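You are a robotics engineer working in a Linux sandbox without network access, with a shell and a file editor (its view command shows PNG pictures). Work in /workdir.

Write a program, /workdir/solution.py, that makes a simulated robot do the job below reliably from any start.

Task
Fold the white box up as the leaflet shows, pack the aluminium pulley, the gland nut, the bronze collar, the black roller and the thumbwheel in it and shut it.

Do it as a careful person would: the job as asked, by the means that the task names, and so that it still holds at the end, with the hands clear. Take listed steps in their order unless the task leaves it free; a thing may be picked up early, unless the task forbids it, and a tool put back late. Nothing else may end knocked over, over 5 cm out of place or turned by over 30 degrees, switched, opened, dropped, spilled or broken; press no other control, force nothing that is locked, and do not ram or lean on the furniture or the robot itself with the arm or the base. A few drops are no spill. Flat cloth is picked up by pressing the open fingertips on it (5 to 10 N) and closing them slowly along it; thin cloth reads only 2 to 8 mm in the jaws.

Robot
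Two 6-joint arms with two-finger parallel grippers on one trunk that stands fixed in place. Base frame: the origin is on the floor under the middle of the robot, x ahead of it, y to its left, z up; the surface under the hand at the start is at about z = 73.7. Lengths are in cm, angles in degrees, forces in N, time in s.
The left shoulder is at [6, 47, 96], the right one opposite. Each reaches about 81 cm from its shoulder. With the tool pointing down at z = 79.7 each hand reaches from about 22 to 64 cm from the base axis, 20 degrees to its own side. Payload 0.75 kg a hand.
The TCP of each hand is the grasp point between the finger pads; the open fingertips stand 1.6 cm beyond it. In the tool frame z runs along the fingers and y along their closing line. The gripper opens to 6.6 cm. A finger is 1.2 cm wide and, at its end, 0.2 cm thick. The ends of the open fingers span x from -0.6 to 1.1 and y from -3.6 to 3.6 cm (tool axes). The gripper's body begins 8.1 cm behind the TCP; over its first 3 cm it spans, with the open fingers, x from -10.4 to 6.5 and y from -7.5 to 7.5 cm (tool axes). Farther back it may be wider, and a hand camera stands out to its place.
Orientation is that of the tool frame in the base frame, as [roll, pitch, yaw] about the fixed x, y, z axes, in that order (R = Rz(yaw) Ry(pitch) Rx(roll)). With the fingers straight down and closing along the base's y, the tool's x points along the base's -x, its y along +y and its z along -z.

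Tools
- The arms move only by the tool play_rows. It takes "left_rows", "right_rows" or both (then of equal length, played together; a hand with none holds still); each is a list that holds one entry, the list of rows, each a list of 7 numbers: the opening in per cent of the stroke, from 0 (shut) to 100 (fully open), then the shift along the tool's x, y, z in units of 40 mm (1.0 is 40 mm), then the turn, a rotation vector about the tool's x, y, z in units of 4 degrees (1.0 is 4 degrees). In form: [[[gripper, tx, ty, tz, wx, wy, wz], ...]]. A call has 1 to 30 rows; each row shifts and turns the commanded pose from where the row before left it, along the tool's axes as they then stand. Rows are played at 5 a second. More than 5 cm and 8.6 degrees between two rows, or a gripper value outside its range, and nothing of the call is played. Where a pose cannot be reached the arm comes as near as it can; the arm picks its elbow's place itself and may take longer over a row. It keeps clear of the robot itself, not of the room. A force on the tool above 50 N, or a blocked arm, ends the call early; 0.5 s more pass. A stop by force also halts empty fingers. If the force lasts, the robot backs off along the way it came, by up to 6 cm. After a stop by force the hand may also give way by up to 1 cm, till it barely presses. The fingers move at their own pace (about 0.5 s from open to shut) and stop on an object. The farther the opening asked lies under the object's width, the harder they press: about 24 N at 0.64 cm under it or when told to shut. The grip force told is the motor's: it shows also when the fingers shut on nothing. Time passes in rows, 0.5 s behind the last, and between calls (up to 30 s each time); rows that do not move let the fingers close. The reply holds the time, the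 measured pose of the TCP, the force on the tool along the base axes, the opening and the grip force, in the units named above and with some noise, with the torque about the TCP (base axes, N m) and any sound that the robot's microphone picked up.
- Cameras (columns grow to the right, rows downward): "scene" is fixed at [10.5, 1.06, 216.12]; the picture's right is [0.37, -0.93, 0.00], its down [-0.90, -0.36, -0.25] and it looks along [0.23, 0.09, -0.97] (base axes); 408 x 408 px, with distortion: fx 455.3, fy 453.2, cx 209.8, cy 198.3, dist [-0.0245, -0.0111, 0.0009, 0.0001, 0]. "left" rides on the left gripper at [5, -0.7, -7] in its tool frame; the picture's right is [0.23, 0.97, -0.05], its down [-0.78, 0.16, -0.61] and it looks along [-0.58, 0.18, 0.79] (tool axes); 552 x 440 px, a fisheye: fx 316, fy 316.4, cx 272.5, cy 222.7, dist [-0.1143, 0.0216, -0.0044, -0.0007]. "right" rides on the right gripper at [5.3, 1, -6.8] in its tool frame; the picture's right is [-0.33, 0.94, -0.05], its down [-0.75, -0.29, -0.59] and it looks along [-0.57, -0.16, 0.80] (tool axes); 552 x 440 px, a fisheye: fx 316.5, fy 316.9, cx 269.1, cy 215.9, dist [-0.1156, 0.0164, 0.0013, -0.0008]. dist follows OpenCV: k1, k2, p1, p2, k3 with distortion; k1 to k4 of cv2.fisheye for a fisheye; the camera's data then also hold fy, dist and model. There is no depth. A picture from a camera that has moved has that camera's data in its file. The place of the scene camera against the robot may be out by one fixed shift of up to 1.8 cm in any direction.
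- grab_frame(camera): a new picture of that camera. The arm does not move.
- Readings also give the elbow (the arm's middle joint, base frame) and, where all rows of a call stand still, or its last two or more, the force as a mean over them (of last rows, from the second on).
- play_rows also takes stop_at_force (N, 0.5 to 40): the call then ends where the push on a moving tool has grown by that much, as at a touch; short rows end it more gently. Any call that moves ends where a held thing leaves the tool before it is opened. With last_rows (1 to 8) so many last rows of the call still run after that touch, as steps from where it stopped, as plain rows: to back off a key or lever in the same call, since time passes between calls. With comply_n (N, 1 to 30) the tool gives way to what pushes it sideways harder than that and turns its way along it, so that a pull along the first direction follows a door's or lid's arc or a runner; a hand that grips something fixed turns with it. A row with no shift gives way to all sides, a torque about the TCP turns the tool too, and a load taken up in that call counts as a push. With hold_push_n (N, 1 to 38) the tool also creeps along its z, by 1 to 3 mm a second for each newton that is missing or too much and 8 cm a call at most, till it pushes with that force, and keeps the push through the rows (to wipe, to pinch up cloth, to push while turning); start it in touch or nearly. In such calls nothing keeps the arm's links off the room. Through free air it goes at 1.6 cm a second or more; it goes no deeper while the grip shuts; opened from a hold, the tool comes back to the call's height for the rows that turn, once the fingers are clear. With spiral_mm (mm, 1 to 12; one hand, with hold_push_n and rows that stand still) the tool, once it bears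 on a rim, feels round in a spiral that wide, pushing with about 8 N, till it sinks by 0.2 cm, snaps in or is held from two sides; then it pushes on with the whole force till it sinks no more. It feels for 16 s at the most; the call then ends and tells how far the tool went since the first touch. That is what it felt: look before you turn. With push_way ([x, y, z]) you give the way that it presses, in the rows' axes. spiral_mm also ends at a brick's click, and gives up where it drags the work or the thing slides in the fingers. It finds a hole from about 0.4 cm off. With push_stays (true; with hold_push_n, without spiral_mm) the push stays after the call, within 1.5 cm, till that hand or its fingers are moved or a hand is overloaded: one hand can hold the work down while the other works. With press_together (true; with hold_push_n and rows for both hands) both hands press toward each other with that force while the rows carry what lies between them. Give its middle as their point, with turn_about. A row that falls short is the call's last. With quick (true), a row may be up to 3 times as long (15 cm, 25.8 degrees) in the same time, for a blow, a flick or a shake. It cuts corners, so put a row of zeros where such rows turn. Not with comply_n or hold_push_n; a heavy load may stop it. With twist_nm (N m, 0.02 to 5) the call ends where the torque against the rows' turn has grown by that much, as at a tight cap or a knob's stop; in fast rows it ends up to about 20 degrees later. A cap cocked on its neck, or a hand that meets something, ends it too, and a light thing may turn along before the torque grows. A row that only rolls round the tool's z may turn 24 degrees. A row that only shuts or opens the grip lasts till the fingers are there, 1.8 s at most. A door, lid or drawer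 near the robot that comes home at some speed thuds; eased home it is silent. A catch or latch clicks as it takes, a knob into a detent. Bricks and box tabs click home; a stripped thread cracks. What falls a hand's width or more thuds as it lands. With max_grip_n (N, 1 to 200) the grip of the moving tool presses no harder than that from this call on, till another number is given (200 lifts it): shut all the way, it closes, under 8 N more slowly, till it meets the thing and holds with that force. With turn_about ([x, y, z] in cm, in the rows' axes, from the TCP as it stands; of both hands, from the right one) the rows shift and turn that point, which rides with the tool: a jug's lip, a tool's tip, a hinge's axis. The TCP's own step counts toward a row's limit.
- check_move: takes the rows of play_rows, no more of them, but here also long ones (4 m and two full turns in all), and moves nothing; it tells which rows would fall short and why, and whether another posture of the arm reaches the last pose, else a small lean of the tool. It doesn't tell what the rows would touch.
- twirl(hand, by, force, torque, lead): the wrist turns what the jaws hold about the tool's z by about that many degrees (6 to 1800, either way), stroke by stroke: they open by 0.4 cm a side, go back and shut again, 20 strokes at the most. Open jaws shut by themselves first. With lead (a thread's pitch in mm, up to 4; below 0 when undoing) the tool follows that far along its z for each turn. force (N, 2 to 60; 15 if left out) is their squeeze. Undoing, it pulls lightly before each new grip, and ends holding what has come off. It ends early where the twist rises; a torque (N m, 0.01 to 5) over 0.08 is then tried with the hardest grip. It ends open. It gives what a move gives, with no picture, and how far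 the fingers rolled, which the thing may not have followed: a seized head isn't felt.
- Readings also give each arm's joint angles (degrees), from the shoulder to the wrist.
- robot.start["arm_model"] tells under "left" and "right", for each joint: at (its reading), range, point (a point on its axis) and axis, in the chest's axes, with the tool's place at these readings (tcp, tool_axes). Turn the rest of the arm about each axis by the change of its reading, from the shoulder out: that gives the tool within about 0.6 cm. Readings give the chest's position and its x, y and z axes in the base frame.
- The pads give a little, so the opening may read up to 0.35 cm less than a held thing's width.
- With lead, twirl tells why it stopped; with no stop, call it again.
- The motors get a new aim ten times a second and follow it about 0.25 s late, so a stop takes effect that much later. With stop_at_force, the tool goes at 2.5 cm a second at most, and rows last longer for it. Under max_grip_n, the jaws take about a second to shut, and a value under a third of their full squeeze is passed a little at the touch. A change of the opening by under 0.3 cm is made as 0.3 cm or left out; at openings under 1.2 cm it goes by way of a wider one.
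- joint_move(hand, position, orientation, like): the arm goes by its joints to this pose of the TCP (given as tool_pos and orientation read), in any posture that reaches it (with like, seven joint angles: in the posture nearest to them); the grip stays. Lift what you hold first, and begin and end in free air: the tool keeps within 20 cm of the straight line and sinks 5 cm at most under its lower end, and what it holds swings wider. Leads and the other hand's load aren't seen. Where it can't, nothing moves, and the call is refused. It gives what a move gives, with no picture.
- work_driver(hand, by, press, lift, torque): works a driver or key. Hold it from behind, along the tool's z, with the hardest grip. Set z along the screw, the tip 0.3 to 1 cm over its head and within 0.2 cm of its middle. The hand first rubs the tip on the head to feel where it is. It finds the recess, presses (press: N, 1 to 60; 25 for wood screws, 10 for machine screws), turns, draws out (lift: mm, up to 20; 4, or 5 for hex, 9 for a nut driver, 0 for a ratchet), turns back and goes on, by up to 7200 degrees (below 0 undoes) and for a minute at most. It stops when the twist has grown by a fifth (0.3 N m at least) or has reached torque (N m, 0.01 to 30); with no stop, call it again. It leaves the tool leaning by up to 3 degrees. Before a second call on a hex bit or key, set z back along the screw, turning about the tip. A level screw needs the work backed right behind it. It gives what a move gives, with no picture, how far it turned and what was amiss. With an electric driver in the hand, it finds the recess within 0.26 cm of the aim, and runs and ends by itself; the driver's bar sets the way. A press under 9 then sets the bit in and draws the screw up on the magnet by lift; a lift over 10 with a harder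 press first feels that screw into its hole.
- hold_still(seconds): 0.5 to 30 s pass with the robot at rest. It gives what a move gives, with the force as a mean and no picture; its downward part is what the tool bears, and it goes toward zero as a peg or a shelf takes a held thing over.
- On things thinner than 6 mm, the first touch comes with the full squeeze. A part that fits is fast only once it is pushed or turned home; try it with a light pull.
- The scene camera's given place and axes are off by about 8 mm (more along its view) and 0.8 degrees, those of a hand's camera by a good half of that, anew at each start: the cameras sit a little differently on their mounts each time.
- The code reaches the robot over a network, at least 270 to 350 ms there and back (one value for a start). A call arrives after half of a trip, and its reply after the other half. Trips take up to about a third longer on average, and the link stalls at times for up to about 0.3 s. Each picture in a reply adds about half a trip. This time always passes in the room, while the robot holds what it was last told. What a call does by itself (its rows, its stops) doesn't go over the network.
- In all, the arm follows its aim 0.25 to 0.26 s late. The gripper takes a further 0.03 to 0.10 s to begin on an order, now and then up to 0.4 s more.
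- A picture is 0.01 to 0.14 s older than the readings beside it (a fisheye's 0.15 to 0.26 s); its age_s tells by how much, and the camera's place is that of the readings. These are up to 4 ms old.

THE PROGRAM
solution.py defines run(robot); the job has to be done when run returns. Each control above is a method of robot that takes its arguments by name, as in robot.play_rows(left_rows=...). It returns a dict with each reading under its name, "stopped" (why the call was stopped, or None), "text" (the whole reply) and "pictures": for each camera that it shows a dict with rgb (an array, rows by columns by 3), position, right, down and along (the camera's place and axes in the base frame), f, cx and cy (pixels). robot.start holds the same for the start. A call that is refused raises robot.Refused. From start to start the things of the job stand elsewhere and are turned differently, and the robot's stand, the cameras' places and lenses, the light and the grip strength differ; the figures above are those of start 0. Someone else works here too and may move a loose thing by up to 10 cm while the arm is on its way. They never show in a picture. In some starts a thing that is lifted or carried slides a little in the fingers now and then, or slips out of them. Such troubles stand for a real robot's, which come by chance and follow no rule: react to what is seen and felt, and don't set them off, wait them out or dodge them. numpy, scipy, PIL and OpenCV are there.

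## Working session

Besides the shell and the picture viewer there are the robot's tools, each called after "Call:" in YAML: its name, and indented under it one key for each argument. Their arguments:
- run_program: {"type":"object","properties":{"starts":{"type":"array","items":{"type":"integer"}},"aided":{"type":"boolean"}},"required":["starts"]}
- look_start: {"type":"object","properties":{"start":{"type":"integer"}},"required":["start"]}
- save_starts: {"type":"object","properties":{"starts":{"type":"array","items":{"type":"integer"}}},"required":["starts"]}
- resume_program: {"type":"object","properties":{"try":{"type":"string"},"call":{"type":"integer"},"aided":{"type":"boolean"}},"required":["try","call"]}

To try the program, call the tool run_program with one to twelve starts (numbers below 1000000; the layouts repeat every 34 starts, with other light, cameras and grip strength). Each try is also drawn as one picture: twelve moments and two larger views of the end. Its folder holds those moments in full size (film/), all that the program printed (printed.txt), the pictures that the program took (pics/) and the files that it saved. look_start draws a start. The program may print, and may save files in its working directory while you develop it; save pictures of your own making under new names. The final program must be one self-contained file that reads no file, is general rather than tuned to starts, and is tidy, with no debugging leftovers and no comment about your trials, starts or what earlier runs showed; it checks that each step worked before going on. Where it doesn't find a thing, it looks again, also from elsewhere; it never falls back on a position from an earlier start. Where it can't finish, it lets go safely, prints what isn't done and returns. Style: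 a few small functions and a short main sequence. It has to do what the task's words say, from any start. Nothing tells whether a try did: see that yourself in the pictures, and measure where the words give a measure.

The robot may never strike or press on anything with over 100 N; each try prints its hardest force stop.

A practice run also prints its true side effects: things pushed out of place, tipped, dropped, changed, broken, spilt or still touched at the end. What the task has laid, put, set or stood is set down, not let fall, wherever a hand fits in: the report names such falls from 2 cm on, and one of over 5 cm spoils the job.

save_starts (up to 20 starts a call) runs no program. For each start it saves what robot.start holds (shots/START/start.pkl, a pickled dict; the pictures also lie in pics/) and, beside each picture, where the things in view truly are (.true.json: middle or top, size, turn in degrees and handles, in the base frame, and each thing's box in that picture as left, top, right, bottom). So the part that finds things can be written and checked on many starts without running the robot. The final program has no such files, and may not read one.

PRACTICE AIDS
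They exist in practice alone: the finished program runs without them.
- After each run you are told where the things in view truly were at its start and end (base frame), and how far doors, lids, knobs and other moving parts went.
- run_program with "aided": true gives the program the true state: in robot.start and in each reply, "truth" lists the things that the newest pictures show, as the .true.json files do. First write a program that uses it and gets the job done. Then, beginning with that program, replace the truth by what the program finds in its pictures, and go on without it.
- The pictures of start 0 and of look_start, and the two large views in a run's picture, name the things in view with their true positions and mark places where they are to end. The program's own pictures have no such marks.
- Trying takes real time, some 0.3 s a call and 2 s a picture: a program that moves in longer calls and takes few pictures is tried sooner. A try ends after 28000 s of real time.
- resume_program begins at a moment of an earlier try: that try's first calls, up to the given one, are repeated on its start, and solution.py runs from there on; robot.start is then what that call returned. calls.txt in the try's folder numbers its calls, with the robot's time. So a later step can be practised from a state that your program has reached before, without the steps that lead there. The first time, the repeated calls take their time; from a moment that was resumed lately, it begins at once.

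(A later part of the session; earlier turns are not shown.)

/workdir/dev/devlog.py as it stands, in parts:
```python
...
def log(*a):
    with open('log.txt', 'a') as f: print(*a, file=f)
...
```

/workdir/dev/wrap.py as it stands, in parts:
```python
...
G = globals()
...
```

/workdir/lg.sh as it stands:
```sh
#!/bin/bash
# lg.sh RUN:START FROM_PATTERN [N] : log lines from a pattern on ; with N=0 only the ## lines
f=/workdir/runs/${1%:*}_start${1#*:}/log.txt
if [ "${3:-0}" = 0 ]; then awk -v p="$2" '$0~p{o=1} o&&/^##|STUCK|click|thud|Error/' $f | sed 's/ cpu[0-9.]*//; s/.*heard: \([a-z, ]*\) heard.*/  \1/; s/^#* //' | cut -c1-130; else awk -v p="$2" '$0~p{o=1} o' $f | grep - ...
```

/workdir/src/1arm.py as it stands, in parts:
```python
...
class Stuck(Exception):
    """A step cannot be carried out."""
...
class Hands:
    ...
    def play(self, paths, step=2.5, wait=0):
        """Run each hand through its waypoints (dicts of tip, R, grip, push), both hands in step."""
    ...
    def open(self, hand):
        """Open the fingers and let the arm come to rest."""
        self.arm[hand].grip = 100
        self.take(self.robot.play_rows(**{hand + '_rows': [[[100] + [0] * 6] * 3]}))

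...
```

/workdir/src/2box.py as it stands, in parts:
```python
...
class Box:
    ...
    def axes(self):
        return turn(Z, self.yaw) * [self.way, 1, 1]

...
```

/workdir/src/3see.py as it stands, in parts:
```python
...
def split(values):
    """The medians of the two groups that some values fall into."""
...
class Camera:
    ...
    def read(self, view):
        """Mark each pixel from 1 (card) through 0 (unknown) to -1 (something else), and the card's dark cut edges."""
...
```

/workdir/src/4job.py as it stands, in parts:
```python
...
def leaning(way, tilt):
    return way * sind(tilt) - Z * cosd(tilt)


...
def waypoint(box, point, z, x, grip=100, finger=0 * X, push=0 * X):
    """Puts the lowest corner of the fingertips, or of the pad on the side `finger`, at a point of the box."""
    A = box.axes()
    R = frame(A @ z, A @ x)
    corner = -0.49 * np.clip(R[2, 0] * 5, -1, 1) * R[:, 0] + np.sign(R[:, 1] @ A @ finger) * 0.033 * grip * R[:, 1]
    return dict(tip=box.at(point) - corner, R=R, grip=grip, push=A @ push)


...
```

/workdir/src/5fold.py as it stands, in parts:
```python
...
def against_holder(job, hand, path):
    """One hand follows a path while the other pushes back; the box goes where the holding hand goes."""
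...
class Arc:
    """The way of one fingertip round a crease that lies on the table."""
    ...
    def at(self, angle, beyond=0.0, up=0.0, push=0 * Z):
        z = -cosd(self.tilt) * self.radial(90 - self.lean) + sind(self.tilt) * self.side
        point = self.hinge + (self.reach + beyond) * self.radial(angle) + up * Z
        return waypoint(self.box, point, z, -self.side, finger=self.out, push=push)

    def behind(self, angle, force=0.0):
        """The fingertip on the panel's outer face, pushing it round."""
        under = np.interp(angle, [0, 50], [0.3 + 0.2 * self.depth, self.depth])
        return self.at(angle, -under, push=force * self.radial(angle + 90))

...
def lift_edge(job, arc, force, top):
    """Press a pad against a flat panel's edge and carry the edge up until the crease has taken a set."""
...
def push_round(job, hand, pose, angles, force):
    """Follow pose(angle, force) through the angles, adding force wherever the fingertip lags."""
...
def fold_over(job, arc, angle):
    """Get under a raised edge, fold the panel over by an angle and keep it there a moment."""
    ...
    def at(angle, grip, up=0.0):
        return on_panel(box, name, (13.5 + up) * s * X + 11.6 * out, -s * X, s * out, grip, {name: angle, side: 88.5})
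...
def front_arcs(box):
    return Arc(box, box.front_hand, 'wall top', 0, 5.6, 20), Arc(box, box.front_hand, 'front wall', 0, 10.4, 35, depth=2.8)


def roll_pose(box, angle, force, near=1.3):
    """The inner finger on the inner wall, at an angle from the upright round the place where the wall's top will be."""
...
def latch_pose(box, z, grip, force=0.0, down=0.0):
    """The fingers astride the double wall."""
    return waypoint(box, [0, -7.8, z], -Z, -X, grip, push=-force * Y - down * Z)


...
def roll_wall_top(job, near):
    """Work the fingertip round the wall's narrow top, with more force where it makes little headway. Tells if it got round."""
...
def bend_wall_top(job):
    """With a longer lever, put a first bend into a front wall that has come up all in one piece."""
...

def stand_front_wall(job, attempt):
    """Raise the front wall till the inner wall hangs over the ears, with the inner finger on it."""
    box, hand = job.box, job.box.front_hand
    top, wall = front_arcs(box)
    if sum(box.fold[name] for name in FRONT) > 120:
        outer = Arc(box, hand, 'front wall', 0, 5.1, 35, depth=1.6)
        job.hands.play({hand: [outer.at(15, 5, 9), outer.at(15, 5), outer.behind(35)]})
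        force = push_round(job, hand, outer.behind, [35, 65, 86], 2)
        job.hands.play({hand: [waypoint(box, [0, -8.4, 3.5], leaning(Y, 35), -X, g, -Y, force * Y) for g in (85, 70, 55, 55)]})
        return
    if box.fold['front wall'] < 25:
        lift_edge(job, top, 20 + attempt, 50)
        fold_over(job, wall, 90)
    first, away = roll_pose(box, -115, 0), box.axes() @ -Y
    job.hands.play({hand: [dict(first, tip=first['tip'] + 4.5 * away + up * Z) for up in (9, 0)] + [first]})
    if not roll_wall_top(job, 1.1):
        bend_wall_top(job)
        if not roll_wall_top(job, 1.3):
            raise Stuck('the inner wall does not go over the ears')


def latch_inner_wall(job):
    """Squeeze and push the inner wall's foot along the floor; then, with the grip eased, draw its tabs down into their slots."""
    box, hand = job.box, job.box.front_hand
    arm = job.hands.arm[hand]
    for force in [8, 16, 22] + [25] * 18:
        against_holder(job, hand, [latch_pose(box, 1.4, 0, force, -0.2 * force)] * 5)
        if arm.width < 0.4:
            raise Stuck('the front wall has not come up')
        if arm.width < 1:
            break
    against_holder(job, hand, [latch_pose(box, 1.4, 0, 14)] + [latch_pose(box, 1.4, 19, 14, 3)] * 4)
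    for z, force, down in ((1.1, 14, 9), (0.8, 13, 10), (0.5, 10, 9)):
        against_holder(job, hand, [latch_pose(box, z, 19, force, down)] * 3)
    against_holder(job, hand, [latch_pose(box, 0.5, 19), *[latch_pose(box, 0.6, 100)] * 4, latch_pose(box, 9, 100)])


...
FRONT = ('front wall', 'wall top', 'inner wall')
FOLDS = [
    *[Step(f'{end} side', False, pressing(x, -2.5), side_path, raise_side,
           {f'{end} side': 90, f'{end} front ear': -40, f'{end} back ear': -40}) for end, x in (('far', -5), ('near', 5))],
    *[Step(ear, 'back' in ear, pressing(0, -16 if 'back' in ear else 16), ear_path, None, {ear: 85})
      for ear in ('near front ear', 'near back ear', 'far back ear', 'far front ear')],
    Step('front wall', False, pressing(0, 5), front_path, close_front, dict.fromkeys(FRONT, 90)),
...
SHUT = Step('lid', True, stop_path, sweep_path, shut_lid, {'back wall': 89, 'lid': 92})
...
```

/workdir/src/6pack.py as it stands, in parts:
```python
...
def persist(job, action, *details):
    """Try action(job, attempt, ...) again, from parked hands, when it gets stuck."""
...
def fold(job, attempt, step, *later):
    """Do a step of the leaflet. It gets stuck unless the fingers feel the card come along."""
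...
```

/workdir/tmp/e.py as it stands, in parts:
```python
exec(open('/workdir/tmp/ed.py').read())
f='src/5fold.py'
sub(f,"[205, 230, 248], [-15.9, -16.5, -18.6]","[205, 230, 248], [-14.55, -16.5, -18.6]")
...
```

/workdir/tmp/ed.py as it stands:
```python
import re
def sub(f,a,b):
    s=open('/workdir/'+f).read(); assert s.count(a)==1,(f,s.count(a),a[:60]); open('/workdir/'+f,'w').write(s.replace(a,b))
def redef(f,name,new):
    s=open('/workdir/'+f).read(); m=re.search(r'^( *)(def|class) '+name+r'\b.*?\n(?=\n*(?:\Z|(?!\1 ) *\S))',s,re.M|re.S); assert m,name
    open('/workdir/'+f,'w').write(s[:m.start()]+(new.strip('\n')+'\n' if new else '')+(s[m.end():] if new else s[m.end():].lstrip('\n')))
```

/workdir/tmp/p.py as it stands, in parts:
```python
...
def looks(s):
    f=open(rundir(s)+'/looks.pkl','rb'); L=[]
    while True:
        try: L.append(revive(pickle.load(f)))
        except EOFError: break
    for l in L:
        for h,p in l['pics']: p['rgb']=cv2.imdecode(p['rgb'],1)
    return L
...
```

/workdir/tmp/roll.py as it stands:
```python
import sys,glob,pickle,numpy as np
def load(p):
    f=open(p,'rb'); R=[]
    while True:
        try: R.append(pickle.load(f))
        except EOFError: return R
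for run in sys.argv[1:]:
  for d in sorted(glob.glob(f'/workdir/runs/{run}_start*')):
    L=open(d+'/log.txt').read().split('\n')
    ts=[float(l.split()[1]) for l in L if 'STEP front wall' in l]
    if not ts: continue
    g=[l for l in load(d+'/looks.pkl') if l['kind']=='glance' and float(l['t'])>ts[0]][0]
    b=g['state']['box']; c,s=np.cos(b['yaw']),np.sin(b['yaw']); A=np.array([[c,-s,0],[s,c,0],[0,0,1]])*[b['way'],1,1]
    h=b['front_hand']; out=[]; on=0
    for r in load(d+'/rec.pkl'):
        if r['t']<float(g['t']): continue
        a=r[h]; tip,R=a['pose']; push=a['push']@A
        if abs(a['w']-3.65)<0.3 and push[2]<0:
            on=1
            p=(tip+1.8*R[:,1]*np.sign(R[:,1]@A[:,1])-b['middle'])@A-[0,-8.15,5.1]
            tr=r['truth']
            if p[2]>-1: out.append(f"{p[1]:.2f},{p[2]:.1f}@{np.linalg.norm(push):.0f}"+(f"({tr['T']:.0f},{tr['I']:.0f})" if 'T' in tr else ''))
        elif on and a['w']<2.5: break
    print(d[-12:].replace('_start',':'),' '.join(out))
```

```bash
cd /workdir && python tmp/roll.py 076 077 | cut -c1-1200; python tmp/roll2.py 076 077 | cut -c1-700; ./lg.sh 077:136 'STEP front wall' 140 | cut -c1-125
```

```text
076:125 0.13,1.2@4(5,27) 0.27,1.2@6(9,32) 0.32,1.1@7(11,36) 0.34,1.1@10(12,37) 0.39,1.1@12(14,40) 0.46,1.0@15(15,41) 0.51,1.0@18(17,44) 0.49,0.9@22(18,45) 0.51,0.9@25(20,46) 0.55,0.9@28(22,46) 0.61,0.8@32(27,46) 0.77,0.4@34(54,46) 0.58,-0.1@40(81,44) 0.61,-0.3@40(88,50)
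077:136 0.10,1.3@4(5,19) 0.28,1.2@6(9,24) 0.38,1.2@8(12,28) 0.46,1.1@10(14,30) 0.55,1.0@13(16,34) 0.57,1.0@17(18,34) 0.61,1.0@20(20,35) 0.68,0.9@23(24,35) 0.74,0.8@27(29,35) 0.78,0.7@32(36,35) 0.63,-0.0@38(75,35) 0.77,-0.4@40(88,40)
076:125 -0.1@40(81,44) -0.3@40(88,50) -1.9@11(98,53) -2.9@10(98,60) -3.3@9(97,60) -3.6@10(97,60) w1.9(87,77) w1.7(82,85) w1.5(77,93) w1.4(74,98) w1.2(72,102) w0.8(70,110) w1.4(73,107) w1.4(81,100) w1.4(81,99) w1.3(82,98)
077:136 -0.0@38(75,35) -0.4@40(88,40) -2.4@11(96,60) -3.0@8(96,58) -3.5@7(97,62) -3.9@6(97,62) w2.2(96,64) w2.1(94,67) w2.1(92,69) w1.9(88,75) w1.9(84,80) w1.7(81,86) w1.6(78,90) w1.5(76,95) w1.4(73,99) w1.2(71,103) w0.9(69,109) w1.4(70,108) w1.4(70,108) w1.4(70,109) w1.4(70,109)
### 601 STEP front wall
604 l[-0.0 4.8 10.7] e[-0.03 0.22 0.39] F[-8 8 2] w6.6 r[-5.1 -43.8 30.1] e[-0.03 0.01 -0.03] F[7 3 4] w6.6 Fl=0 Lw=0 Lid=0 I
608 l[-0.1 4.8 0.4] e[-0.04 0.24 0.02] F[-4 8 30] w3.3
## 611 glance p3 box[36.5 -0.6 -4.0] F=0/0 T=0/-0 I=0/0 cpu0.1
614 r[0.1 -16.0 10.9] e[0.08 0.24 -0.20] F[8 7 -3] w6.6
616 r[-0.3 -16.4 1.0] e[-0.26 -0.12 -0.01] F[-2 -2 12] w6.6
618 r[-0.2 -15.7 1.0] e[-0.21 0.05 0.01] F[-6 -14 9] w6.6
624 r[0.0 -16.4 4.2] e[0.00 0.01 0.12] F[1 1 4] w6.6 I=17
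626 r[0.1 -15.0 2.1] e[0.05 -0.11 -0.01] F[-6 -6 5] w6.6 T=1
627 r[0.3 -13.6 5.0] e[0.27 0.03 0.13] F[-2 -3 -8] w6.6 I=28 T=8 F=10
628 r[0.3 -12.0 6.9] e[0.23 -0.37 -0.03] F[-2 -6 -6] w6.6 I=37 T=13 F=20
630 r[0.4 -9.6 8.7] e[0.35 -0.08 0.34] F[1 -6 -6] w6.6 Ls=89 Lfe=86 F=43
631 r[-0.0 -7.0 9.5] e[-0.02 0.24 0.27] F[-6 -9 2] w6.6 I=29 T=9 Rfe=87 Lfe=88 F=68
633 r[0.2 -5.5 9.7] e[0.17 -0.03 0.18] F[-8 -10 2] w6.6 I=27 T=8 Rs=87 Rfe=88 F=80
638 l[-0.2 4.8 0.4] e[0.01 0.10 0.01] F[0 4 30] w3.3 r[-0.2 -14.4 13.8] e[-0.15 0.06 0.14] F[-2 0 -6] w6.6 I=18 T=3 Lfe=85 F=
641 r[-0.0 -15.5 1.4] e[-0.01 0.10 0.15] F[-7 -5 3] w3.6 Rfe=85
645 r[-0.1 -9.4 5.3] e[-0.06 0.25 0.16] F[-8 -10 5] w3.5 I=19 T=5 Ls=88 Rfe=90 Lfe=90 F=90
646 r[-0.1 -9.2 5.3] e[-0.08 0.08 0.17] F[-9 -11 8] w3.6 I=24 T=9
647 I=28 T=12 F=91
648 r[-0.0 -9.0 5.2] e[-0.03 0.03 0.17] F[-6 -11 13] w3.6 I=30 T=14 Rfe=94 Lfe=94
649 I=34 T=16 Rfe=95 Lfe=95
650 T=18 Rfe=96 Lfe=96
651 r[-0.1 -8.9 5.0] e[-0.06 0.00 0.16] F[-7 -10 18] w3.7 I=35 T=20
652 T=24
654 r[-0.0 -8.7 4.9] e[-0.04 0.05 0.10] F[-2 -2 23] w3.8 T=29
655 T=36 Rfe=91 Lfe=91 F=90
656 r[-0.0 -8.9 4.1] e[-0.05 -0.19 -0.54] F[0 -0 21] w3.9 T=75 Rfe=89 Lfe=89 F=85
657 I=36 T=81
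659 I=40 T=88 Ls=90 F=86
662 r[0.0 -8.1 2.4] e[0.03 -0.30 -0.47] F[-4 -0 4] w3.7 I=60 T=96 Rs=90 Rfe=90 Lfe=90 F=89
663 r[0.2 -7.7 1.9] e[0.16 -0.16 -0.07] F[-5 -6 6] w3.7 I=58
664 r[0.2 -7.8 1.5] e[0.21 -0.20 -0.02] F[-6 -6 5] w3.7 I=62 T=97
666 r[0.2 -7.7 1.2] e[0.24 -0.06 0.14] F[-6 -5 6] w3.7
668 r[0.2 -7.1 1.5] e[0.21 0.66 0.06] F[9 19 -12] w2.2 I=64 T=96
670 r[0.2 -7.1 1.6] e[0.23 0.67 0.21] F[9 27 -13] w2.1 I=67 T=94 B=1
672 l[-0.2 4.8 0.5] e[-0.00 -0.05 0.09] F[-4 -8 26] w3.3 I=69 T=92
674 r[0.2 -7.2 1.7] e[0.20 0.60 0.35] F[8 33 -12] w1.9 I=75 T=88
676 I=80 T=84
677 r[0.1 -7.4 1.7] e[0.17 0.39 0.33] F[4 28 -9] w1.7 I=86 T=81
679 I=90 T=78
681 r[0.1 -7.6 1.7] e[0.16 0.22 0.32] F[1 25 -8] w1.5 I=95 T=76
683 I=99 T=73
685 r[0.2 -7.7 1.7] e[0.16 0.06 0.34] F[-6 16 -6] w1.2 I=103 T=71
687 r[0.2 -7.9 1.7] e[0.17 -0.11 0.33] F[-6 15 -5] w0.9 I=109 T=69 F=90
689 r[0.4 -8.1 1.7] e[0.41 -0.35 0.29] F[-1 10 2] w1.4 I=108 T=70 B=0
691 r[0.5 -8.1 1.2] e[0.45 -0.37 0.09] F[2 11 7] w1.4
692 r[0.5 -8.2 0.8] e[0.43 -0.39 -0.02] F[-1 8 7] w1.4 I=109
694 r[0.5 -8.1 0.4] e[0.47 -0.34 -0.07] F[2 9 7] w1.4
697 r[0.5 -7.9 9.1] e[0.47 -0.09 0.12] F[1 0 -6] w6.6
703 r[0.1 -7.6 9.1] e[0.08 0.02 0.12] F[1 -0 -5] w0.0 I=108
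   STUCK the tabs of the inner wall have not clicked home
705 r[0.2 -7.5 9.3] e[0.16 0.12 0.33] F[1 1 -4] w6.6
706 r[-1.1 -9.3 17.9] e[-0.12 -0.07 -0.76] F[-0 -0 -6] w6.6
708 r[-5.2 -43.6 30.2] e[0.38 0.11 0.22] F[7 2 2] w6.6
710 l[-1.1 8.8 9.1] e[0.19 -0.33 -0.21] F[7 -7 -5] w3.3
712 l[-11.3 43.9 30.2] e[0.34 -0.17 0.23] F[7 -1 4] w3.3
## 726 look p5 box[36.4 -1.0 -4.0] F=90/90 T=82/70 I=89/108 cpu2.5
730 l[-0.0 4.8 10.7] e[-0.04 0.20 0.45] F[-7 9 2] w6.6
734 l[-0.0 4.7 0.4] e[-0.03 0.13 0.00] F[-7 9 31] w3.3
## 737 glance p6 box[36.5 -0.9 -4.0] F=90/90 T=82/70 I=89/108 cpu0.1
740 r[0.0 -16.0 10.9] e[0.05 0.25 -0.19] F[8 6 -3] w6.6
743 r[-0.0 -8.5 4.2] e[-0.01 0.09 0.09] F[-6 -6 4] w6.6
744 r[-0.1 -6.6 5.3] e[-0.07 0.37 0.21] F[-4 -5 -1] w6.6
746 r[0.0 -5.7 5.5] e[0.01 -0.01 0.10] F[-7 -7 2] w6.6
748 r[0.2 -7.2 4.3] e[0.19 -0.32 -0.24] F[2 1 3] w3.7 I=64 T=56 Rfe=89 Lfe=89 F=83
750 r[0.4 -7.5 3.8] e[0.46 0.28 0.93] F[-5 -6 18] w3.8 I=86 T=40 Ls=92 Rfe=93 Lfe=93 F=78
751 r[0.5 -7.5 2.6] e[0.46 0.07 0.54] F[-3 2 15] w3.7 I=111 T=33 Rfe=92 Lfe=92 F=87
752 r[0.5 -7.8 1.5] e[0.47 -0.25 0.03] F[-3 3 12] w3.7 I=132 T=25 F=91
754 r[0.4 -8.3 0.4] e[0.33 -0.71 -0.65] F[-3 3 6] w3.7 I=129 T=38 Rfe=91 Lfe=91
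756 r[0.2 -8.0 0.6] e[0.22 -0.20 -0.80] F[10 20 -16] w0.8 I=122 T=58 Rbe=84 B=1 Rs=92 Rfe=90 Lfe=90 F=90
758 r[0.3 -8.3 0.7] e[0.22 -0.56 -0.66] F[11 24 -11] w1.5 I=118 T=62 B=0
760 I=117 T=63
761 r[0.3 -8.3 0.5] e[0.24 -0.52 -0.26] F[-2 8 8] w1.4 I=115 T=65
763 r[0.3 -8.3 0.2] e[0.28 -0.48 -0.32] F[-0 7 5] w1.4 I=114 T=66
766 r[0.3 -7.9 9.0] e[0.28 -0.08 0.00] F[1 -1 -5] w6.6 I=69 T=51 Rfe=88 Lfe=88 F=52
772 r[0.2 -7.6 9.1] e[0.22 -0.03 0.12] F[1 2 -5] w0.0 I=70 T=52
   STUCK the tabs of the inner wall have not clicked home
775 r[-1.0 -9.3 17.8] e[-0.12 -0.05 -0.79] F[0 1 -5] w6.6
778 r[-5.2 -43.4 30.1] e[0.35 0.11 0.17] F[6 2 4] w6.6
779 l[-1.2 8.6 9.0] e[0.12 -0.37 -0.23] F[7 -7 -6] w3.3
781 l[-11.3 44.1 30.2] e[0.40 -0.23 0.21] F[6 -1 4] w3.3
## 794 look p8 box[36.4 -1.1 -4.4] F=49/52 T=53/52 I=85/70 cpu2.8
799 l[-0.1 4.8 10.7] e[-0.08 0.19 0.42] F[-8 7 2] w6.6
803 l[-0.1 4.7 0.4] e[-0.06 0.10 0.01] F[-8 8 32] w3.2
## 807 glance p9 box[36.4 -0.9 -4.4] F=49/52 T=53/52 I=85/70 cpu0.1
809 r[0.1 -16.0 11.0] e[0.11 0.23 -0.17] F[8 7 -3] w6.6
812 r[0.2 -8.5 4.2] e[0.23 0.03 0.13] F[-6 -6 3] w6.6
814 r[0.2 -7.0 4.9] e[0.14 -0.10 -0.13] F[-5 -7 -1] w6.6 I=68 Rfe=89 Lfe=89 F=71
815 r[0.1 -5.9 5.3] e[0.13 -0.23 -0.11] F[-7 -11 3] w6.6 Rfe=90 Lfe=90 F=90
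817 r[0.2 -7.1 4.3] e[0.19 -0.20 -0.26] F[4 1 1] w3.6 Rs=91
819 r[0.4 -7.6 3.6] e[0.44 0.23 0.73] F[-5 -4 16] w3.6 I=92 T=35 Rfe=89 Lfe=89 F=79
820 r[0.3 -8.9 0.9] e[0.22 -1.28 -1.08] F[-1 -1 3] w3.6 I=112 T=60 Rs=92 Rfe=90 Lfe=90 F=90
822 r[0.3 -8.3 1.0] e[0.23 -0.73 -0.45] F[-7 -8 4] w3.6 I=99 T=65 F=89
823 r[0.3 -7.9 1.1] e[0.25 -0.24 0.06] F[-5 -9 3] w3.6 I=94 T=66 F=88
825 r[0.2 -8.1 1.0] e[0.18 -0.33 -0.35] F[10 17 -11] w0.8 I=111 T=69 F=90
827 r[0.3 -8.4 1.0] e[0.26 -0.65 -0.37] F[9 22 -8] w1.5 I=110 T=70
829 r[0.3 -8.4 0.8] e[0.26 -0.60 -0.30] F[2 12 8] w1.4 I=109 T=71
830 r[0.3 -8.4 0.4] e[0.30 -0.60 -0.40] F[3 13 7] w1.4 I=108 T=72
832 r[0.3 -8.3 0.1] e[0.29 -0.55 -0.38] F[4 14 8] w1.4
835 r[0.3 -8.0 9.0] e[0.27 -0.21 0.02] F[-0 -0 -6] w6.6 I=107
841 r[-0.0 -7.5 9.1] e[0.01 0.10 0.06] F[1 -0 -5] w0.0 I=96 T=83 Rs=91  heard: click, click heard=click, click
843 r[-4.8 -43.4 30.1] e[0.36 0.12 0.15] F[5 2 4] w0.0
847 l[-0.2 4.6 10.5] e[-0.20 0.05 0.10] F[-1 1 -7] w3.3
## 862 look p11 box[36.4 -1.4 -4.6] F=90/90 T=90/83 I=90/96 cpu0.2
### 862 END
```

```bash
cd /workdir && cat > tmp/wid.py <<'EOF'
import sys,glob,pickle,numpy as np
exec(open('/workdir/tmp/roll.py').read().split('for run')[0])
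for run in sys.argv[1:]:
  o=[]
  for d in sorted(glob.glob(f'/workdir/runs/{run}_start*')):
    L=open(d+'/log.txt').read().split('\n')
    ts=[float(l.split()[1]) for l in L if 'STEP front wall' in l]
    if not ts: continue
    g=[l for l in load(d+'/looks.pkl') if l['kind']=='glance' and float(l['t'])>ts[0]][0]
    h=g['state']['box']['front_hand']; W=[]
    for r in load(d+'/rec.pkl'):
        if r['t']<float(g['t']): continue
        W.append((r[h]['w'],r[h]['gf']))
        if r[h]['w']<1: break
    o.append(f"{d[-3:]}:{W[-2][0]:.1f}>{W[-1][0]:.2f}@{W[-1][1]:.0f}")
  print(run,*o)
EOF
python tmp/wid.py 057 063 064 066 074 075 076 077
```

```text
057 112:1.5>0.83@33 113:3.6>0.83@29 114:1.3>0.83@27 115:3.6>0.81@34 116:3.7>0.82@33 117:3.7>0.82@27 118:1.3>0.83@33 119:3.6>0.82@33 120:3.6>0.82@33 121:3.6>3.60@0 122:3.6>3.58@0 123:3.6>0.81@33
063 124:3.7>0.84@25 125:1.4>0.84@33 126:1.8>0.82@30 127:3.7>0.92@26 128:3.7>0.83@25 129:3.7>0.82@32 131:3.9>0.82@33 132:3.7>0.82@33 133:3.7>0.81@33 134:3.6>0.82@31 135:6.6>0.19@30
064 136:3.6>0.82@26 137:1.4>0.95@26 138:1.7>0.84@21 139:1.7>0.85@26 140:3.6>0.83@32 141:3.6>0.81@31 142:3.6>0.81@33 143:3.6>0.82@33 144:3.6>0.95@33 145:3.7>0.84@33 159:3.7>0.85@21 164:1.2>0.85@20
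066 146:1.5>0.84@27 147:1.5>0.82@25 148:3.6>0.82@25 149:6.6>0.00@26 150:3.6>0.82@33 151:3.6>0.82@33 152:3.6>0.83@30 153:3.7>0.84@22 154:1.9>0.83@21 155:3.7>0.80@33 156:3.6>0.82@33 157:6.5>0.00@23
074 171:3.8>0.82@24 172:3.7>0.81@29 176:3.6>0.83@29
075 172:3.7>0.81@30
076 125:1.2>0.81@33
077 136:1.2>0.90@26
```

```bash
cd /workdir/tmp && cat > e1.py <<'EOF'
from ed import *
f='src/5fold.py'
sub(f,"        if arm.width < 1:\n","        if arm.width < 0.87:\n")
redef(f,'stand_front_wall','''
def stand_front_wall(job, attempt):
    """Raise the front wall and roll the inner wall down over the ears."""
    box, hand = job.box, job.box.front_hand
    top, wall = front_arcs(box)
    if box.fold['front wall'] < 25:
        lift_edge(job, top, 20 + attempt, 50)
        fold_over(job, wall, 90)
    first, away = roll_pose(box, -115, 0), box.axes() @ -Y
    job.hands.play({hand: [dict(first, tip=first['tip'] + 4.5 * away + up * Z) for up in (9, 0)] + [first]})
    if not roll_wall_top(job, 1.1):
        bend_wall_top(job)
        if not roll_wall_top(job, 1.3):
            raise Stuck('the inner wall does not go over the ears')
    push_round(job, hand, functools.partial(roll_pose, box), [115, 132, 141, 146, 150], 11)


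def straddle_front_wall(job):
    """Stand a front wall that has sprung open up again, and keep the outer finger on it while the inner one goes down."""
    box, hand = job.box, job.box.front_hand
    outer = Arc(box, hand, 'front wall', 0, 5.1, 35, depth=1.6)
    job.hands.play({hand: [outer.at(15, 5, 9), outer.at(15, 5), outer.behind(35)]})
    force = min(push_round(job, hand, outer.behind, [35, 65, 86], 2), 6)
    against_holder(job, hand, [waypoint(box, [0, -8.35, z], leaning(Y, tilt), -X, grip, -Y, force * Y - down * Z)
                               for z, tilt, grip, down in [(3.5, 35, 80, 0), (3.5, 35, 60, 0), (3.5, 35, 40, 0), (3.5, 35, 35, 0),
                                                           (3.5, 0, 35, 8), (2.5, 0, 35, 10), (1.4, 0, 35, 6)]])
''')
sub(f,"""        stand_front_wall(job, attempt)
        push_round(job, hand, functools.partial(roll_pose, job.box), [115, 132, 141, 146, 150], 11)
""","""        if sum(job.box.fold[name] for name in FRONT) > 120:
            straddle_front_wall(job)
        else:
            stand_front_wall(job, attempt)
""")
EOF
python e1.py && cd .. && cat > dev/y12.py <<'EOF'
def experiment(job):
    real = G['latch_inner_wall']
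    def once(job):
        G['latch_inner_wall'] = real
        against_holder(job, job.box.front_hand, [latch_pose(job.box, 1.4, 100), latch_pose(job.box, 9, 100)])
        raise Stuck('test')
    G['latch_inner_wall'] = once
    persist(job, fold, *(FOLDS + [SHUT])[6:])
EOF
python mky.py dev/y12.py 'front wall' 074:172 063:125 063:132 064:136 063:128 064:139 064:159 057:121 057:122 074:176 057:120 057:115 074:171
```

```text
(no output)
```

Call:
resume_program:
  try: "064_start136"
  call: 295
  aided: true

```text
start 136: the program ran to its end; ended at 954 s after 176 calls; force stops 0; side effects: none; picture: runs/078_start136/film.png
truly, at the start (base frame, cm): white box middle [41.6, 4.1, 73.8], turned 7.0 degrees; aluminium pulley middle [50.1, -24.2, 74.6], turned -140.0 degrees; white box inside top [41.6, 4.3, 74.0], turned 7.0 degrees; gland nut middle [44.2, -33.2, 74.6], turned 104.0 degrees; bronze collar middle [39.8, 51.4, 74.7], turned -133.0 degrees; black roller middle [59.6, -29.4, 74.6], turned 151.0 degrees; thumbwheel middle [25.9, 40.6, 74.5], turned 42.0 degrees; white box left back ear middle [27.7, 13.1, 73.8], turned to 0.0 degrees (shut 90.0, open 0.0); white box back wall middle [40.3, 14.8, 73.8], turned to -0.0 degrees (shut 90.0, open 0.0); white box left lid wing middle [27.4, 23.8, 73.8], turned to 0.0 degrees (shut 90.0, open 0.0); white box lid middle [39.0, 24.9, 73.8], turned to 0.0 degrees (shut 90.0, open 0.0); white box left side middle [29.0, 2.5, 73.8], turned to 0.0 degrees (shut 90.0, open 0.0); white box left front ear middle [30.4, -8.1, 73.8], turned to -0.0 degrees (shut 90.0, open 0.0); white box inner wall middle [43.7, -12.2, 73.8], turned to -0.0 degrees (shut 90.0, open 0.0); white box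 wall top middle [43.3, -9.4, 73.8], turned to -0.0 degrees (shut 90.0, open 0.0); white box front wall middle [43.0, -6.5, 73.8], turned to -0.0 degrees (shut 90.0, open 0.0)
truly, at the end (base frame, cm): white box middle [36.0, -0.9, 73.8], turned -4.0 degrees; aluminium pulley middle [50.1, -24.2, 74.6], turned -140.0 degrees; white box inside top [36.0, -0.7, 74.0], turned -4.0 degrees; gland nut middle [44.2, -33.2, 74.6], turned 104.0 degrees; bronze collar middle [39.8, 51.4, 74.7], turned -133.0 degrees; black roller middle [59.6, -29.4, 74.6], turned 151.0 degrees; thumbwheel middle [27.5, 58.3, 74.5], turned 131.0 degrees; white box lid flap middle [38.3, 29.7, 73.8], turned to 0.0 degrees (shut 90.0, open 0.0); white box left lid wing middle [26.0, 21.2, 73.8], turned to 0.1 degrees (shut 90.0, open 0.0); white box lid middle [37.6, 20.0, 73.8], turned to -0.1 degrees (shut 90.0, open 0.0); white box wall top middle [35.4, -8.7, 78.9], turned to 89.5 degrees (shut 90.0, open 0.0)
truly, parts that move: white box left back ear turns from 90 (shut) to 0 (open) degrees: 0 at the start, 0 to 85.2 on the way, 85 at the end; white box back wall turns from 90 (shut) to 0 (open) degrees: -0 at the start, -0.1 to 0.1 on the way, 0 at the end; white box left lid wing turns from 90 (shut) to 0 (open) degrees: 0 at the start, 0 to 0.1 on the way, 0.1 at the end; white box lid turns from 90 (shut) to 0 (open) degrees: 0 at the start, -0.1 to 0.1 on the way, -0.1 at the end; white box left side turns from 90 (shut) to 0 (open) degrees: 0 at the start, 0 to 90 on the way, 89.4 at the end; white box left front ear turns from 90 (shut) to 0 (open) degrees: -0 at the start, -0 to 92.8 on the way, 89.6 at the end; white box inner wall turns from 90 (shut) to 0 (open) degrees: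 -0 at the start, -0 to 109.9 on the way, 89.7 at the end; white box wall top turns from 90 (shut) to 0 (open) degrees: -0 at the start, -0.3 to 97 on the way, 89.5 at the end
```

Call:
resume_program:
  try: "074_start172"
  call: 301
  aided: true

```text
start 172: the program ran to its end; ended at 959 s after 186 calls; force stops 0; side effects: none; picture: runs/079_start172/film.png
truly, at the start (base frame, cm): white box middle [43.5, -9.0, 73.6], turned 3.0 degrees; aluminium pulley middle [35.1, 35.2, 74.3], turned -86.0 degrees; white box inside top [43.5, -8.8, 73.7], turned 3.0 degrees; gland nut middle [46.6, -33.7, 74.3], turned 94.0 degrees; bronze collar middle [60.1, 27.3, 74.4], turned 71.0 degrees; black roller middle [39.0, -37.5, 74.3], turned 106.0 degrees; thumbwheel middle [32.3, -27.4, 74.3], turned 126.0 degrees; white box left back ear middle [30.2, 0.9, 73.6], turned to 0.0 degrees (shut 90.0, open 0.0); white box left lid wing middle [30.6, 11.5, 73.6], turned to 0.0 degrees (shut 90.0, open 0.0); white box back wall middle [42.9, 1.7, 73.6], turned to -0.0 degrees (shut 90.0, open 0.0); white box lid middle [42.3, 11.9, 73.6], turned to 0.0 degrees (shut 90.0, open 0.0); white box left side middle [30.8, -9.7, 73.6], turned to 0.0 degrees (shut 90.0, open 0.0); white box inner wall middle [44.5, -25.4, 73.6], turned to -0.0 degrees (shut 90.0, open 0.0); white box wall top middle [44.3, -22.6, 73.6], turned to -0.0 degrees (shut 90.0, open 0.0); white box lid flap middle [41.7, 21.6, 73.6], turned to 0.0 degrees (shut 90.0, open 0.0); white box front wall middle [44.1, -19.7, 73.6], turned to -0.0 degrees (shut 90.0, open 0.0)
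truly, at the end (base frame, cm): white box middle [34.6, 0.8, 73.6], turned 13.0 degrees; aluminium pulley middle [53.3, 44.7, 74.3], turned -37.0 degrees; white box inside top [34.5, 0.9, 73.7], turned 13.0 degrees; gland nut middle [46.1, -41.6, 74.3], turned 37.0 degrees; bronze collar middle [60.1, 27.3, 74.4], turned 71.0 degrees; black roller middle [39.0, -37.5, 74.3], turned 106.0 degrees; thumbwheel middle [34.0, -43.6, 74.3], turned 83.0 degrees; white box lid flap middle [27.9, 30.7, 73.6], turned to 0.0 degrees (shut 90.0, open 0.0); white box lid middle [30.0, 21.2, 73.6], turned to 0.0 degrees (shut 90.0, open 0.0); white box right lid wing middle [41.3, 24.0, 73.6], turned to 0.1 degrees (shut 90.0, open 0.0); white box left lid wing middle [18.6, 19.0, 73.6], turned to 0.1 degrees (shut 90.0, open 0.0); white box wall top middle [37.1, -10.4, 77.9], turned to 10.7 degrees (shut 90.0, open 0.0); white box inner wall middle [36.7, -8.6, 79.7], turned to 79.3 degrees (shut 90.0, open 0.0)
truly, parts that move: white box left back ear turns from 90 (shut) to 0 (open) degrees: 0 at the start, 0 to 84.7 on the way, 84.4 at the end; white box left lid wing turns from 90 (shut) to 0 (open) degrees: 0 at the start, 0 to 0.1 on the way, 0.1 at the end; white box back wall turns from 90 (shut) to 0 (open) degrees: -0 at the start, -0.1 to 0.2 on the way, -0 at the end; white box lid turns from 90 (shut) to 0 (open) degrees: 0 at the start, -0.1 to 0 on the way, 0 at the end; white box left side turns from 90 (shut) to 0 (open) degrees: 0 at the start, 0 to 89.9 on the way, 87.5 at the end; white box inner wall turns from 90 (shut) to 0 (open) degrees: -0 at the start, -0 to 135.5 on the way, 79.3 at the end; white box wall top turns from 90 (shut) to 0 (open) degrees: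 -0 at the start, -0.1 to 26.9 on the way, 10.7 at the end; white box lid flap turns from 90 (shut) to 0 (open) degrees: 0 at the start, 0 to 0 on the way, 0 at the end
un_path>.Stuck: stopped in row 7 (right hand): the held thing left the tool; the commanded pose is now the measured one
```

```bash
cd /workdir && python tmp/roll.py 078 079 | cut -c1-600; ./lg.sh 079:172 'STEP front wall' 36 | cut -c1-125; echo; ./lg.sh 078:136 'STUCK test' 110 | cut -c1-125 | grep -v ' l\[.*w3.3$'
```

```text
078:136 0.10,1.3@4(5,21) 0.29,1.2@5(9,27) 0.41,1.2@8(12,31) 0.50,1.1@10(14,34) 0.60,1.0@14(16,37) 0.64,1.0@17(21,38) 0.73,0.9@21(26,38) 0.86,0.7@25(36,38) 0.84,0.4@28(54,38) 0.68,-0.1@29(75,37) 0.73,-0.2@29(82,37)
079:172 0.36,1.4@4(6,34) 0.83,1.3@6(9,42) 0.98,1.1@7(12,48) 1.10,1.0@10(16,56) 1.20,0.8@14(19,62) 1.22,0.7@18(21,67) 1.20,0.4@22(22,82) 0.83,-0.0@25(22,115) 0.66,-0.0@26(20,115) 0.61,-0.0@29(20,115) 0.62,-0.0@32(20,115) 0.58,-0.0@36(20,116) 0.52,-0.1@40(20,117) 0.52,-0.1@40(20,117) 0.52,-0.1@40(20,117) 0.52,-0.1@40(20,118) 0.50,-0.1@40(20,118) 0.50,-0.1@40(20,118) 0.51,-0.1@40(20,119)
### 610 STEP front wall
613 l[-0.0 4.7 10.8] e[-0.02 0.07 0.51] F[-5 8 3] w6.6 r[-15.8 -37.2 30.5] e[-0.09 -0.03 -0.05] F[6 1 5] w6.6 Fl=0 I=0 Lid=0 
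617 l[0.0 4.6 0.6] e[0.01 0.03 0.11] F[-6 8 28] w3.3
## 621 glance p3 box[36.5 -4.5 10.8] F=0/0 T=0/-0 I=0/0 cpu0.1
624 r[0.2 -16.1 10.9] e[0.16 0.14 -0.19] F[9 7 -3] w6.6
626 r[-0.1 -16.4 1.0] e[-0.05 -0.18 0.02] F[-1 -0 7] w6.6
627 r[-0.2 -15.5 1.0] e[-0.25 0.21 0.01] F[-7 -14 7] w6.6
633 r[0.0 -16.3 4.2] e[0.03 0.09 0.10] F[2 2 4] w6.6 I=23 T=2 F=1
635 r[-0.1 -15.0 2.1] e[-0.10 -0.07 -0.04] F[-6 -4 4] w6.6
636 r[0.1 -13.8 5.1] e[0.17 -0.13 0.16] F[-1 -4 -7] w6.6 I=33 T=7 F=6
638 r[0.1 -12.0 6.9] e[0.17 -0.24 -0.01] F[-2 -6 -6] w6.6 I=48 T=13 F=14
639 r[0.1 -9.3 8.4] e[0.04 0.19 0.13] F[-1 -5 -6] w6.6 I=61 T=16 F=29
641 r[0.1 -7.3 9.2] e[0.11 -0.07 -0.08] F[-7 -8 2] w6.6 I=63 F=44
642 r[0.1 -5.1 9.7] e[-0.01 0.39 0.20] F[-6 -8 5] w6.6 I=60 Lfe=88 T=15 F=63 Rs=87 Rfe=87
648 r[0.2 -14.6 13.9] e[0.22 -0.12 0.25] F[-0 0 -6] w6.6 I=33 T=5 F=32 Ls=89
650 r[0.0 -15.7 1.3] e[0.03 -0.07 0.06] F[-7 -4 5] w3.6 Lfe=86 Rfe=85
654 r[0.1 -9.2 5.5] e[-0.00 0.49 0.33] F[-6 -7 5] w3.6 I=34 Lfe=89 T=6 F=88 Rfe=89
655 r[0.1 -8.7 5.3] e[0.00 0.48 0.28] F[-6 -7 8] w3.6 I=42 Lfe=90 T=9 F=90 Rfe=90
656 r[0.1 -8.5 5.2] e[0.01 0.35 0.34] F[-7 -9 8] w3.6 I=48 T=12
657 r[0.1 -8.4 5.0] e[-0.00 0.37 0.28] F[-6 -8 14] w3.7 I=56 T=16
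659 r[0.1 -8.3 4.9] e[0.02 0.39 0.24] F[-3 -6 15] w3.7 I=62 T=19
660 I=67 T=21
661 r[0.1 -8.3 4.5] e[0.05 0.30 0.05] F[-1 2 18] w3.8 I=82 T=22
662 r[0.1 -8.7 4.0] e[0.13 -0.11 -0.19] F[-0 2 16] w3.8 I=115 F=89
664 r[0.1 -8.9 4.2] e[0.11 -0.26 0.18] F[-4 3 13] w3.8 Lfe=89 T=20 F=87 Rfe=89
665 l[-0.1 4.8 0.5] e[0.09 -0.10 0.08] F[-2 -1 26] w3.3
667 I=116 Rs=88
668 r[0.1 -9.1 4.2] e[0.15 -0.39 0.15] F[-4 6 20] w3.9 I=117
670
671 I=118 F=86
672 F=87 Rs=89
673
674 I=119
678 r[0.1 -8.1 2.7] e[0.18 -0.27 -0.17] F[-6 -4 7] w3.7 I=135 Lfe=90 T=19 F=90 Rs=90 Rfe=90
679 r[0.2 -7.9 2.1] e[0.30 -0.23 0.12] F[-6 -5 10] w3.7 I=136 T=20
680 r[0.3 -7.8 1.9] e[0.35 -0.17 0.35] F[-7 -4 11] w3.7 I=135 T=22

   STUCK test
666 l[-0.0 4.7 0.4] e[0.11 0.08 0.00] F[0 3 29] w3.3 r[-1.2 -9.4 17.8] e[-0.09 -0.04 -0.79] F[-0 0 -5] w6.5 Ls=90
668 r[-5.1 -43.7 30.2] e[0.38 0.09 0.23] F[6 3 3] w6.5
## 686 look p5 box[36.3 -0.6 -4.4] F=54/52 T=48/55 I=36/32 cpu2.9
691 l[-0.1 4.8 10.6] e[-0.12 0.18 0.37] F[-8 7 3] w6.6
695 l[-0.1 4.7 0.4] e[-0.04 0.15 0.01] F[-5 8 32] w3.2
## 698 glance p6 box[36.3 -0.6 -4.4] F=54/52 T=48/55 I=36/32 cpu0.1
701 r[0.0 -16.0 10.9] e[0.06 0.26 -0.20] F[8 7 -2] w6.5
704 r[0.1 -8.8 4.3] e[0.10 -0.23 0.20] F[-6 -7 3] w6.5 I=34 T=63 Lfe=88 Rfe=88 F=70
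705 r[0.1 -7.0 5.3] e[0.06 -0.03 0.23] F[-7 -9 4] w6.6 I=32 T=55
707 r[0.1 -5.9 5.5] e[0.11 -0.19 0.07] F[-7 -10 4] w6.6 Lfe=89 Rfe=89 F=87
711 r[-0.1 -7.2 1.6] e[-0.12 0.01 0.24] F[-1 0 2] w2.2 I=62 T=96 Lfe=90 Rfe=90 F=90 stopped in row 12 (right hand): the held 
   STUCK stopped in row 12 (right hand): the held thing left the tool; the commanded pose is now the measured one
713 I=47 T=83 Lfe=89 Rfe=89 F=86
714 r[-1.0 -8.4 11.1] e[0.15 0.28 -0.33] F[8 10 -2] w6.6 I=34 T=56 Lfe=87 F=52
716 r[-4.6 -43.8 30.2] e[0.42 0.11 0.22] F[6 2 4] w6.6 Rfe=87
720 l[-11.4 43.6 30.2] e[0.33 -0.23 0.20] F[6 -2 3] w3.3 r[-4.7 -43.8 30.1] e[0.28 0.11 0.17] F[6 2 4] w6.6
## 734 look p8 box[36.3 -0.8 -4.2] F=54/52 T=46/56 I=42/34 cpu2.9
739 l[-0.1 4.8 10.7] e[-0.07 0.20 0.41] F[-7 7 2] w6.6
743 l[-0.2 4.7 0.4] e[-0.17 0.09 0.01] F[-10 11 31] w3.2
## 747 glance p9 box[36.3 -0.7 -4.2] F=54/52 T=46/56 I=42/34 cpu0.1
750 r[0.1 -16.0 10.9] e[0.12 0.26 -0.22] F[7 7 -3] w6.6
752 r[0.1 -8.5 4.2] e[0.07 0.01 0.13] F[-6 -6 4] w6.6 I=35 T=63 Lfe=88 Rfe=88 F=71
754 r[0.0 -7.0 5.1] e[-0.00 -0.08 0.03] F[-6 -9 1] w6.6 I=34 T=56 F=70
756 r[-0.0 -5.8 5.4] e[-0.01 -0.10 0.06] F[-8 -10 3] w6.6 Lfe=90 Rfe=90 F=89
759 r[-0.1 -7.3 1.9] e[-0.09 -0.11 0.48] F[0 0 2] w2.2 I=62 T=96 F=90 stopped in row 11 (right hand): the held thing left the
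   STUCK stopped in row 11 (right hand): the held thing left the tool; the commanded pose is now the measured one
761 I=47 T=83 Lfe=89 Rfe=89 F=86
762 r[-1.0 -8.6 11.3] e[0.15 0.30 -0.38] F[8 11 -3] w6.6 I=34 T=56 Rbe=84 Lfe=87 F=52
764 r[-4.8 -43.6 30.2] e[0.38 0.14 0.22] F[6 3 3] w6.6
## 782 look p11 box[36.3 -1.1 -4.4] F=54/52 T=47/56 I=43/34 cpu2.9
787 l[-0.1 4.8 10.7] e[-0.06 0.17 0.45] F[-7 8 2] w6.6 Rfe=87
791 l[-0.1 4.9 0.5] e[-0.08 0.27 0.02] F[-12 15 34] w3.2
## 794 glance p12 box[36.3 -0.9 -4.6] F=54/52 T=47/56 I=43/34 cpu0.1
797 r[0.1 -16.0 11.0] e[0.11 0.24 -0.16] F[8 7 -3] w6.6
800 r[0.1 -8.7 4.1] e[0.07 -0.14 0.07] F[-6 -7 4] w6.6 I=36 T=64 Lfe=88 Rfe=88 F=70
802 r[0.0 -6.9 5.2] e[0.02 -0.00 0.11] F[-6 -8 1] w6.6 I=34 T=56 F=71
803 r[0.0 -5.8 5.4] e[0.02 -0.13 0.00] F[-6 -10 5] w6.6 Lfe=90 Rfe=90 F=89
805 r[0.1 -7.6 4.1] e[0.07 -0.38 2.66] F[-2 -2 1] w2.0 I=47 T=79 F=90 stopped in row 5 (right hand): the held thing left the 
   STUCK stopped in row 5 (right hand): the held thing left the tool; the commanded pose is now the measured one
807 I=37 T=65 Lfe=88 Rfe=88 F=71
808 l[-0.1 4.6 0.5] e[-0.00 0.15 0.09] F[2 -1 0] w3.3 r[-0.8 -11.6 12.7] e[0.15 0.36 -0.20] F[7 5 -5] w6.6 I=34 T=56 Lfe=87 F
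810 r[-4.9 -43.4 29.6] e[-0.01 0.23 -0.33] F[-1 0 -5] w6.6 Rfe=87
812 l[-1.0 8.6 9.1] e[0.21 -0.34 -0.28] F[8 -8 -6] w3.3 r[-4.9 -43.5 29.7] e[-0.04 0.09 -0.27] F[1 0 -6] w6.6
## 828 look p14 box[36.2 -1.0 -4.6] F=54/52 T=48/56 I=42/34 cpu2.7
832 l[-0.0 4.8 10.7] e[-0.02 0.19 0.40] F[-8 7 2] w6.6
836 l[-0.2 4.7 0.5] e[-0.19 0.15 0.03] F[-6 9 30] w3.2
## 840 glance p15 box[36.3 -1.0 -4.6] F=54/52 T=48/56 I=42/34 cpu0.1
842 r[0.1 -16.0 10.9] e[0.08 0.23 -0.19] F[7 7 -2] w6.6
845 r[0.2 -8.7 4.1] e[0.17 -0.13 0.04] F[-7 -7 4] w6.6 I=36 T=64 Lfe=88 Rfe=88 F=70
847 r[-0.0 -6.9 5.0] e[-0.04 0.02 -0.07] F[-5 -6 -3] w6.6 I=34 T=56 Ls=89 F=69
848 r[-0.0 -5.8 5.4] e[-0.05 -0.06 -0.02] F[-7 -11 4] w6.6 Lfe=90 Rfe=90 F=88
850 r[0.1 -7.5 4.0] e[0.06 -0.32 2.62] F[-2 -3 1] w1.9 I=49 T=88 F=90 stopped in row 5 (right hand): the held thing left the 
   STUCK stopped in row 5 (right hand): the held thing left the tool; the commanded pose is now the measured one
852 I=37 T=66 Lfe=88 Rfe=88 F=68
854 r[-0.8 -11.6 12.7] e[0.14 0.36 -0.14] F[7 5 -4] w6.6 I=34 T=56 Rs=89 Lfe=87 F=52
856 r[-4.8 -43.3 29.6] e[0.03 0.21 -0.33] F[0 1 -5] w6.6 Rfe=87
## 873 look p17 box[36.3 -0.9 -4.6] F=55/52 T=43/56 I=45/34 cpu2.7
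878 l[-0.1 4.8 10.7] e[-0.09 0.21 0.41] F[-9 8 3] w6.6
882 l[-0.0 4.7 0.4] e[0.00 0.12 0.01] F[-3 6 30] w3.2
## 885 glance p18 box[36.3 -0.9 -4.6] F=55/52 T=43/56 I=45/34 cpu0.1
888 r[0.1 -16.0 11.0] e[0.08 0.26 -0.17] F[7 7 -4] w6.6
891 r[0.0 -8.6 4.2] e[0.03 -0.04 0.13] F[-6 -7 4] w6.6 I=36 T=64 Lfe=88 Rfe=88 F=69
892 r[0.0 -6.9 5.2] e[0.01 0.03 0.14] F[-6 -8 1] w6.6 I=34 T=56 F=71
894 r[0.1 -5.9 5.3] e[0.06 -0.19 -0.06] F[-8 -10 4] w6.6 Lfe=89 Rfe=89 F=87
897 r[-0.0 -7.2 1.6] e[-0.03 -0.03 0.22] F[-1 -2 8] w2.2 I=68 T=91 Lfe=90 Rfe=90 F=90
899 I=70 T=92 F=89
902 r[-0.0 -7.3 1.6] e[0.01 0.46 0.15] F[5 23 -7] w2.0 I=72 T=90
904 I=75 T=88
905 r[-0.0 -7.5 1.6] e[0.02 0.35 0.19] F[9 35 -11] w1.9 I=80 T=85
907 I=86 T=81
909 r[-0.0 -7.6 1.6] e[0.02 0.23 0.17] F[8 32 -10] w1.6 I=90 T=78
911 l[-0.1 4.6 0.5] e[0.03 -0.03 0.05] F[-6 -7 26] w3.2 I=95 T=75
913 r[-0.0 -7.7 1.6] e[0.00 0.10 0.19] F[4 30 -8] w1.3 I=100 T=73
915 I=105 T=70 F=90
917 r[-0.0 -7.9 1.6] e[-0.03 -0.12 0.19] F[-3 19 -7] w0.8 I=110
919 r[0.1 -8.2 1.6] e[0.06 -0.37 0.23] F[2 15 1] w1.4 I=108 T=72
921 r[0.1 -8.2 0.9] e[0.09 -0.45 -0.17] F[-2 8 8] w1.4 I=106 T=74
922 r[0.1 -8.2 0.6] e[0.08 -0.45 -0.25] F[-2 8 8] w1.4 I=104 T=76
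924 r[0.1 -8.2 0.3] e[0.11 -0.42 -0.23] F[0 9 7] w1.4 I=103 T=77
927 r[0.3 -7.9 9.0] e[0.27 -0.11 -0.03] F[-1 -0 -6] w6.6 I=101 T=78
933 r[0.1 -7.6 9.0] e[0.14 -0.01 0.02] F[1 -1 -6] w0.0 I=90 T=90 F=89  heard: click, click heard=click, click
935 r[-4.6 -43.4 30.1] e[0.34 0.12 0.16] F[6 2 4] w0.0
## 954 look p20 box[36.3 -1.2 -4.6] F=90/89 T=90/90 I=90/90 cpu0.2
### 954 END
```

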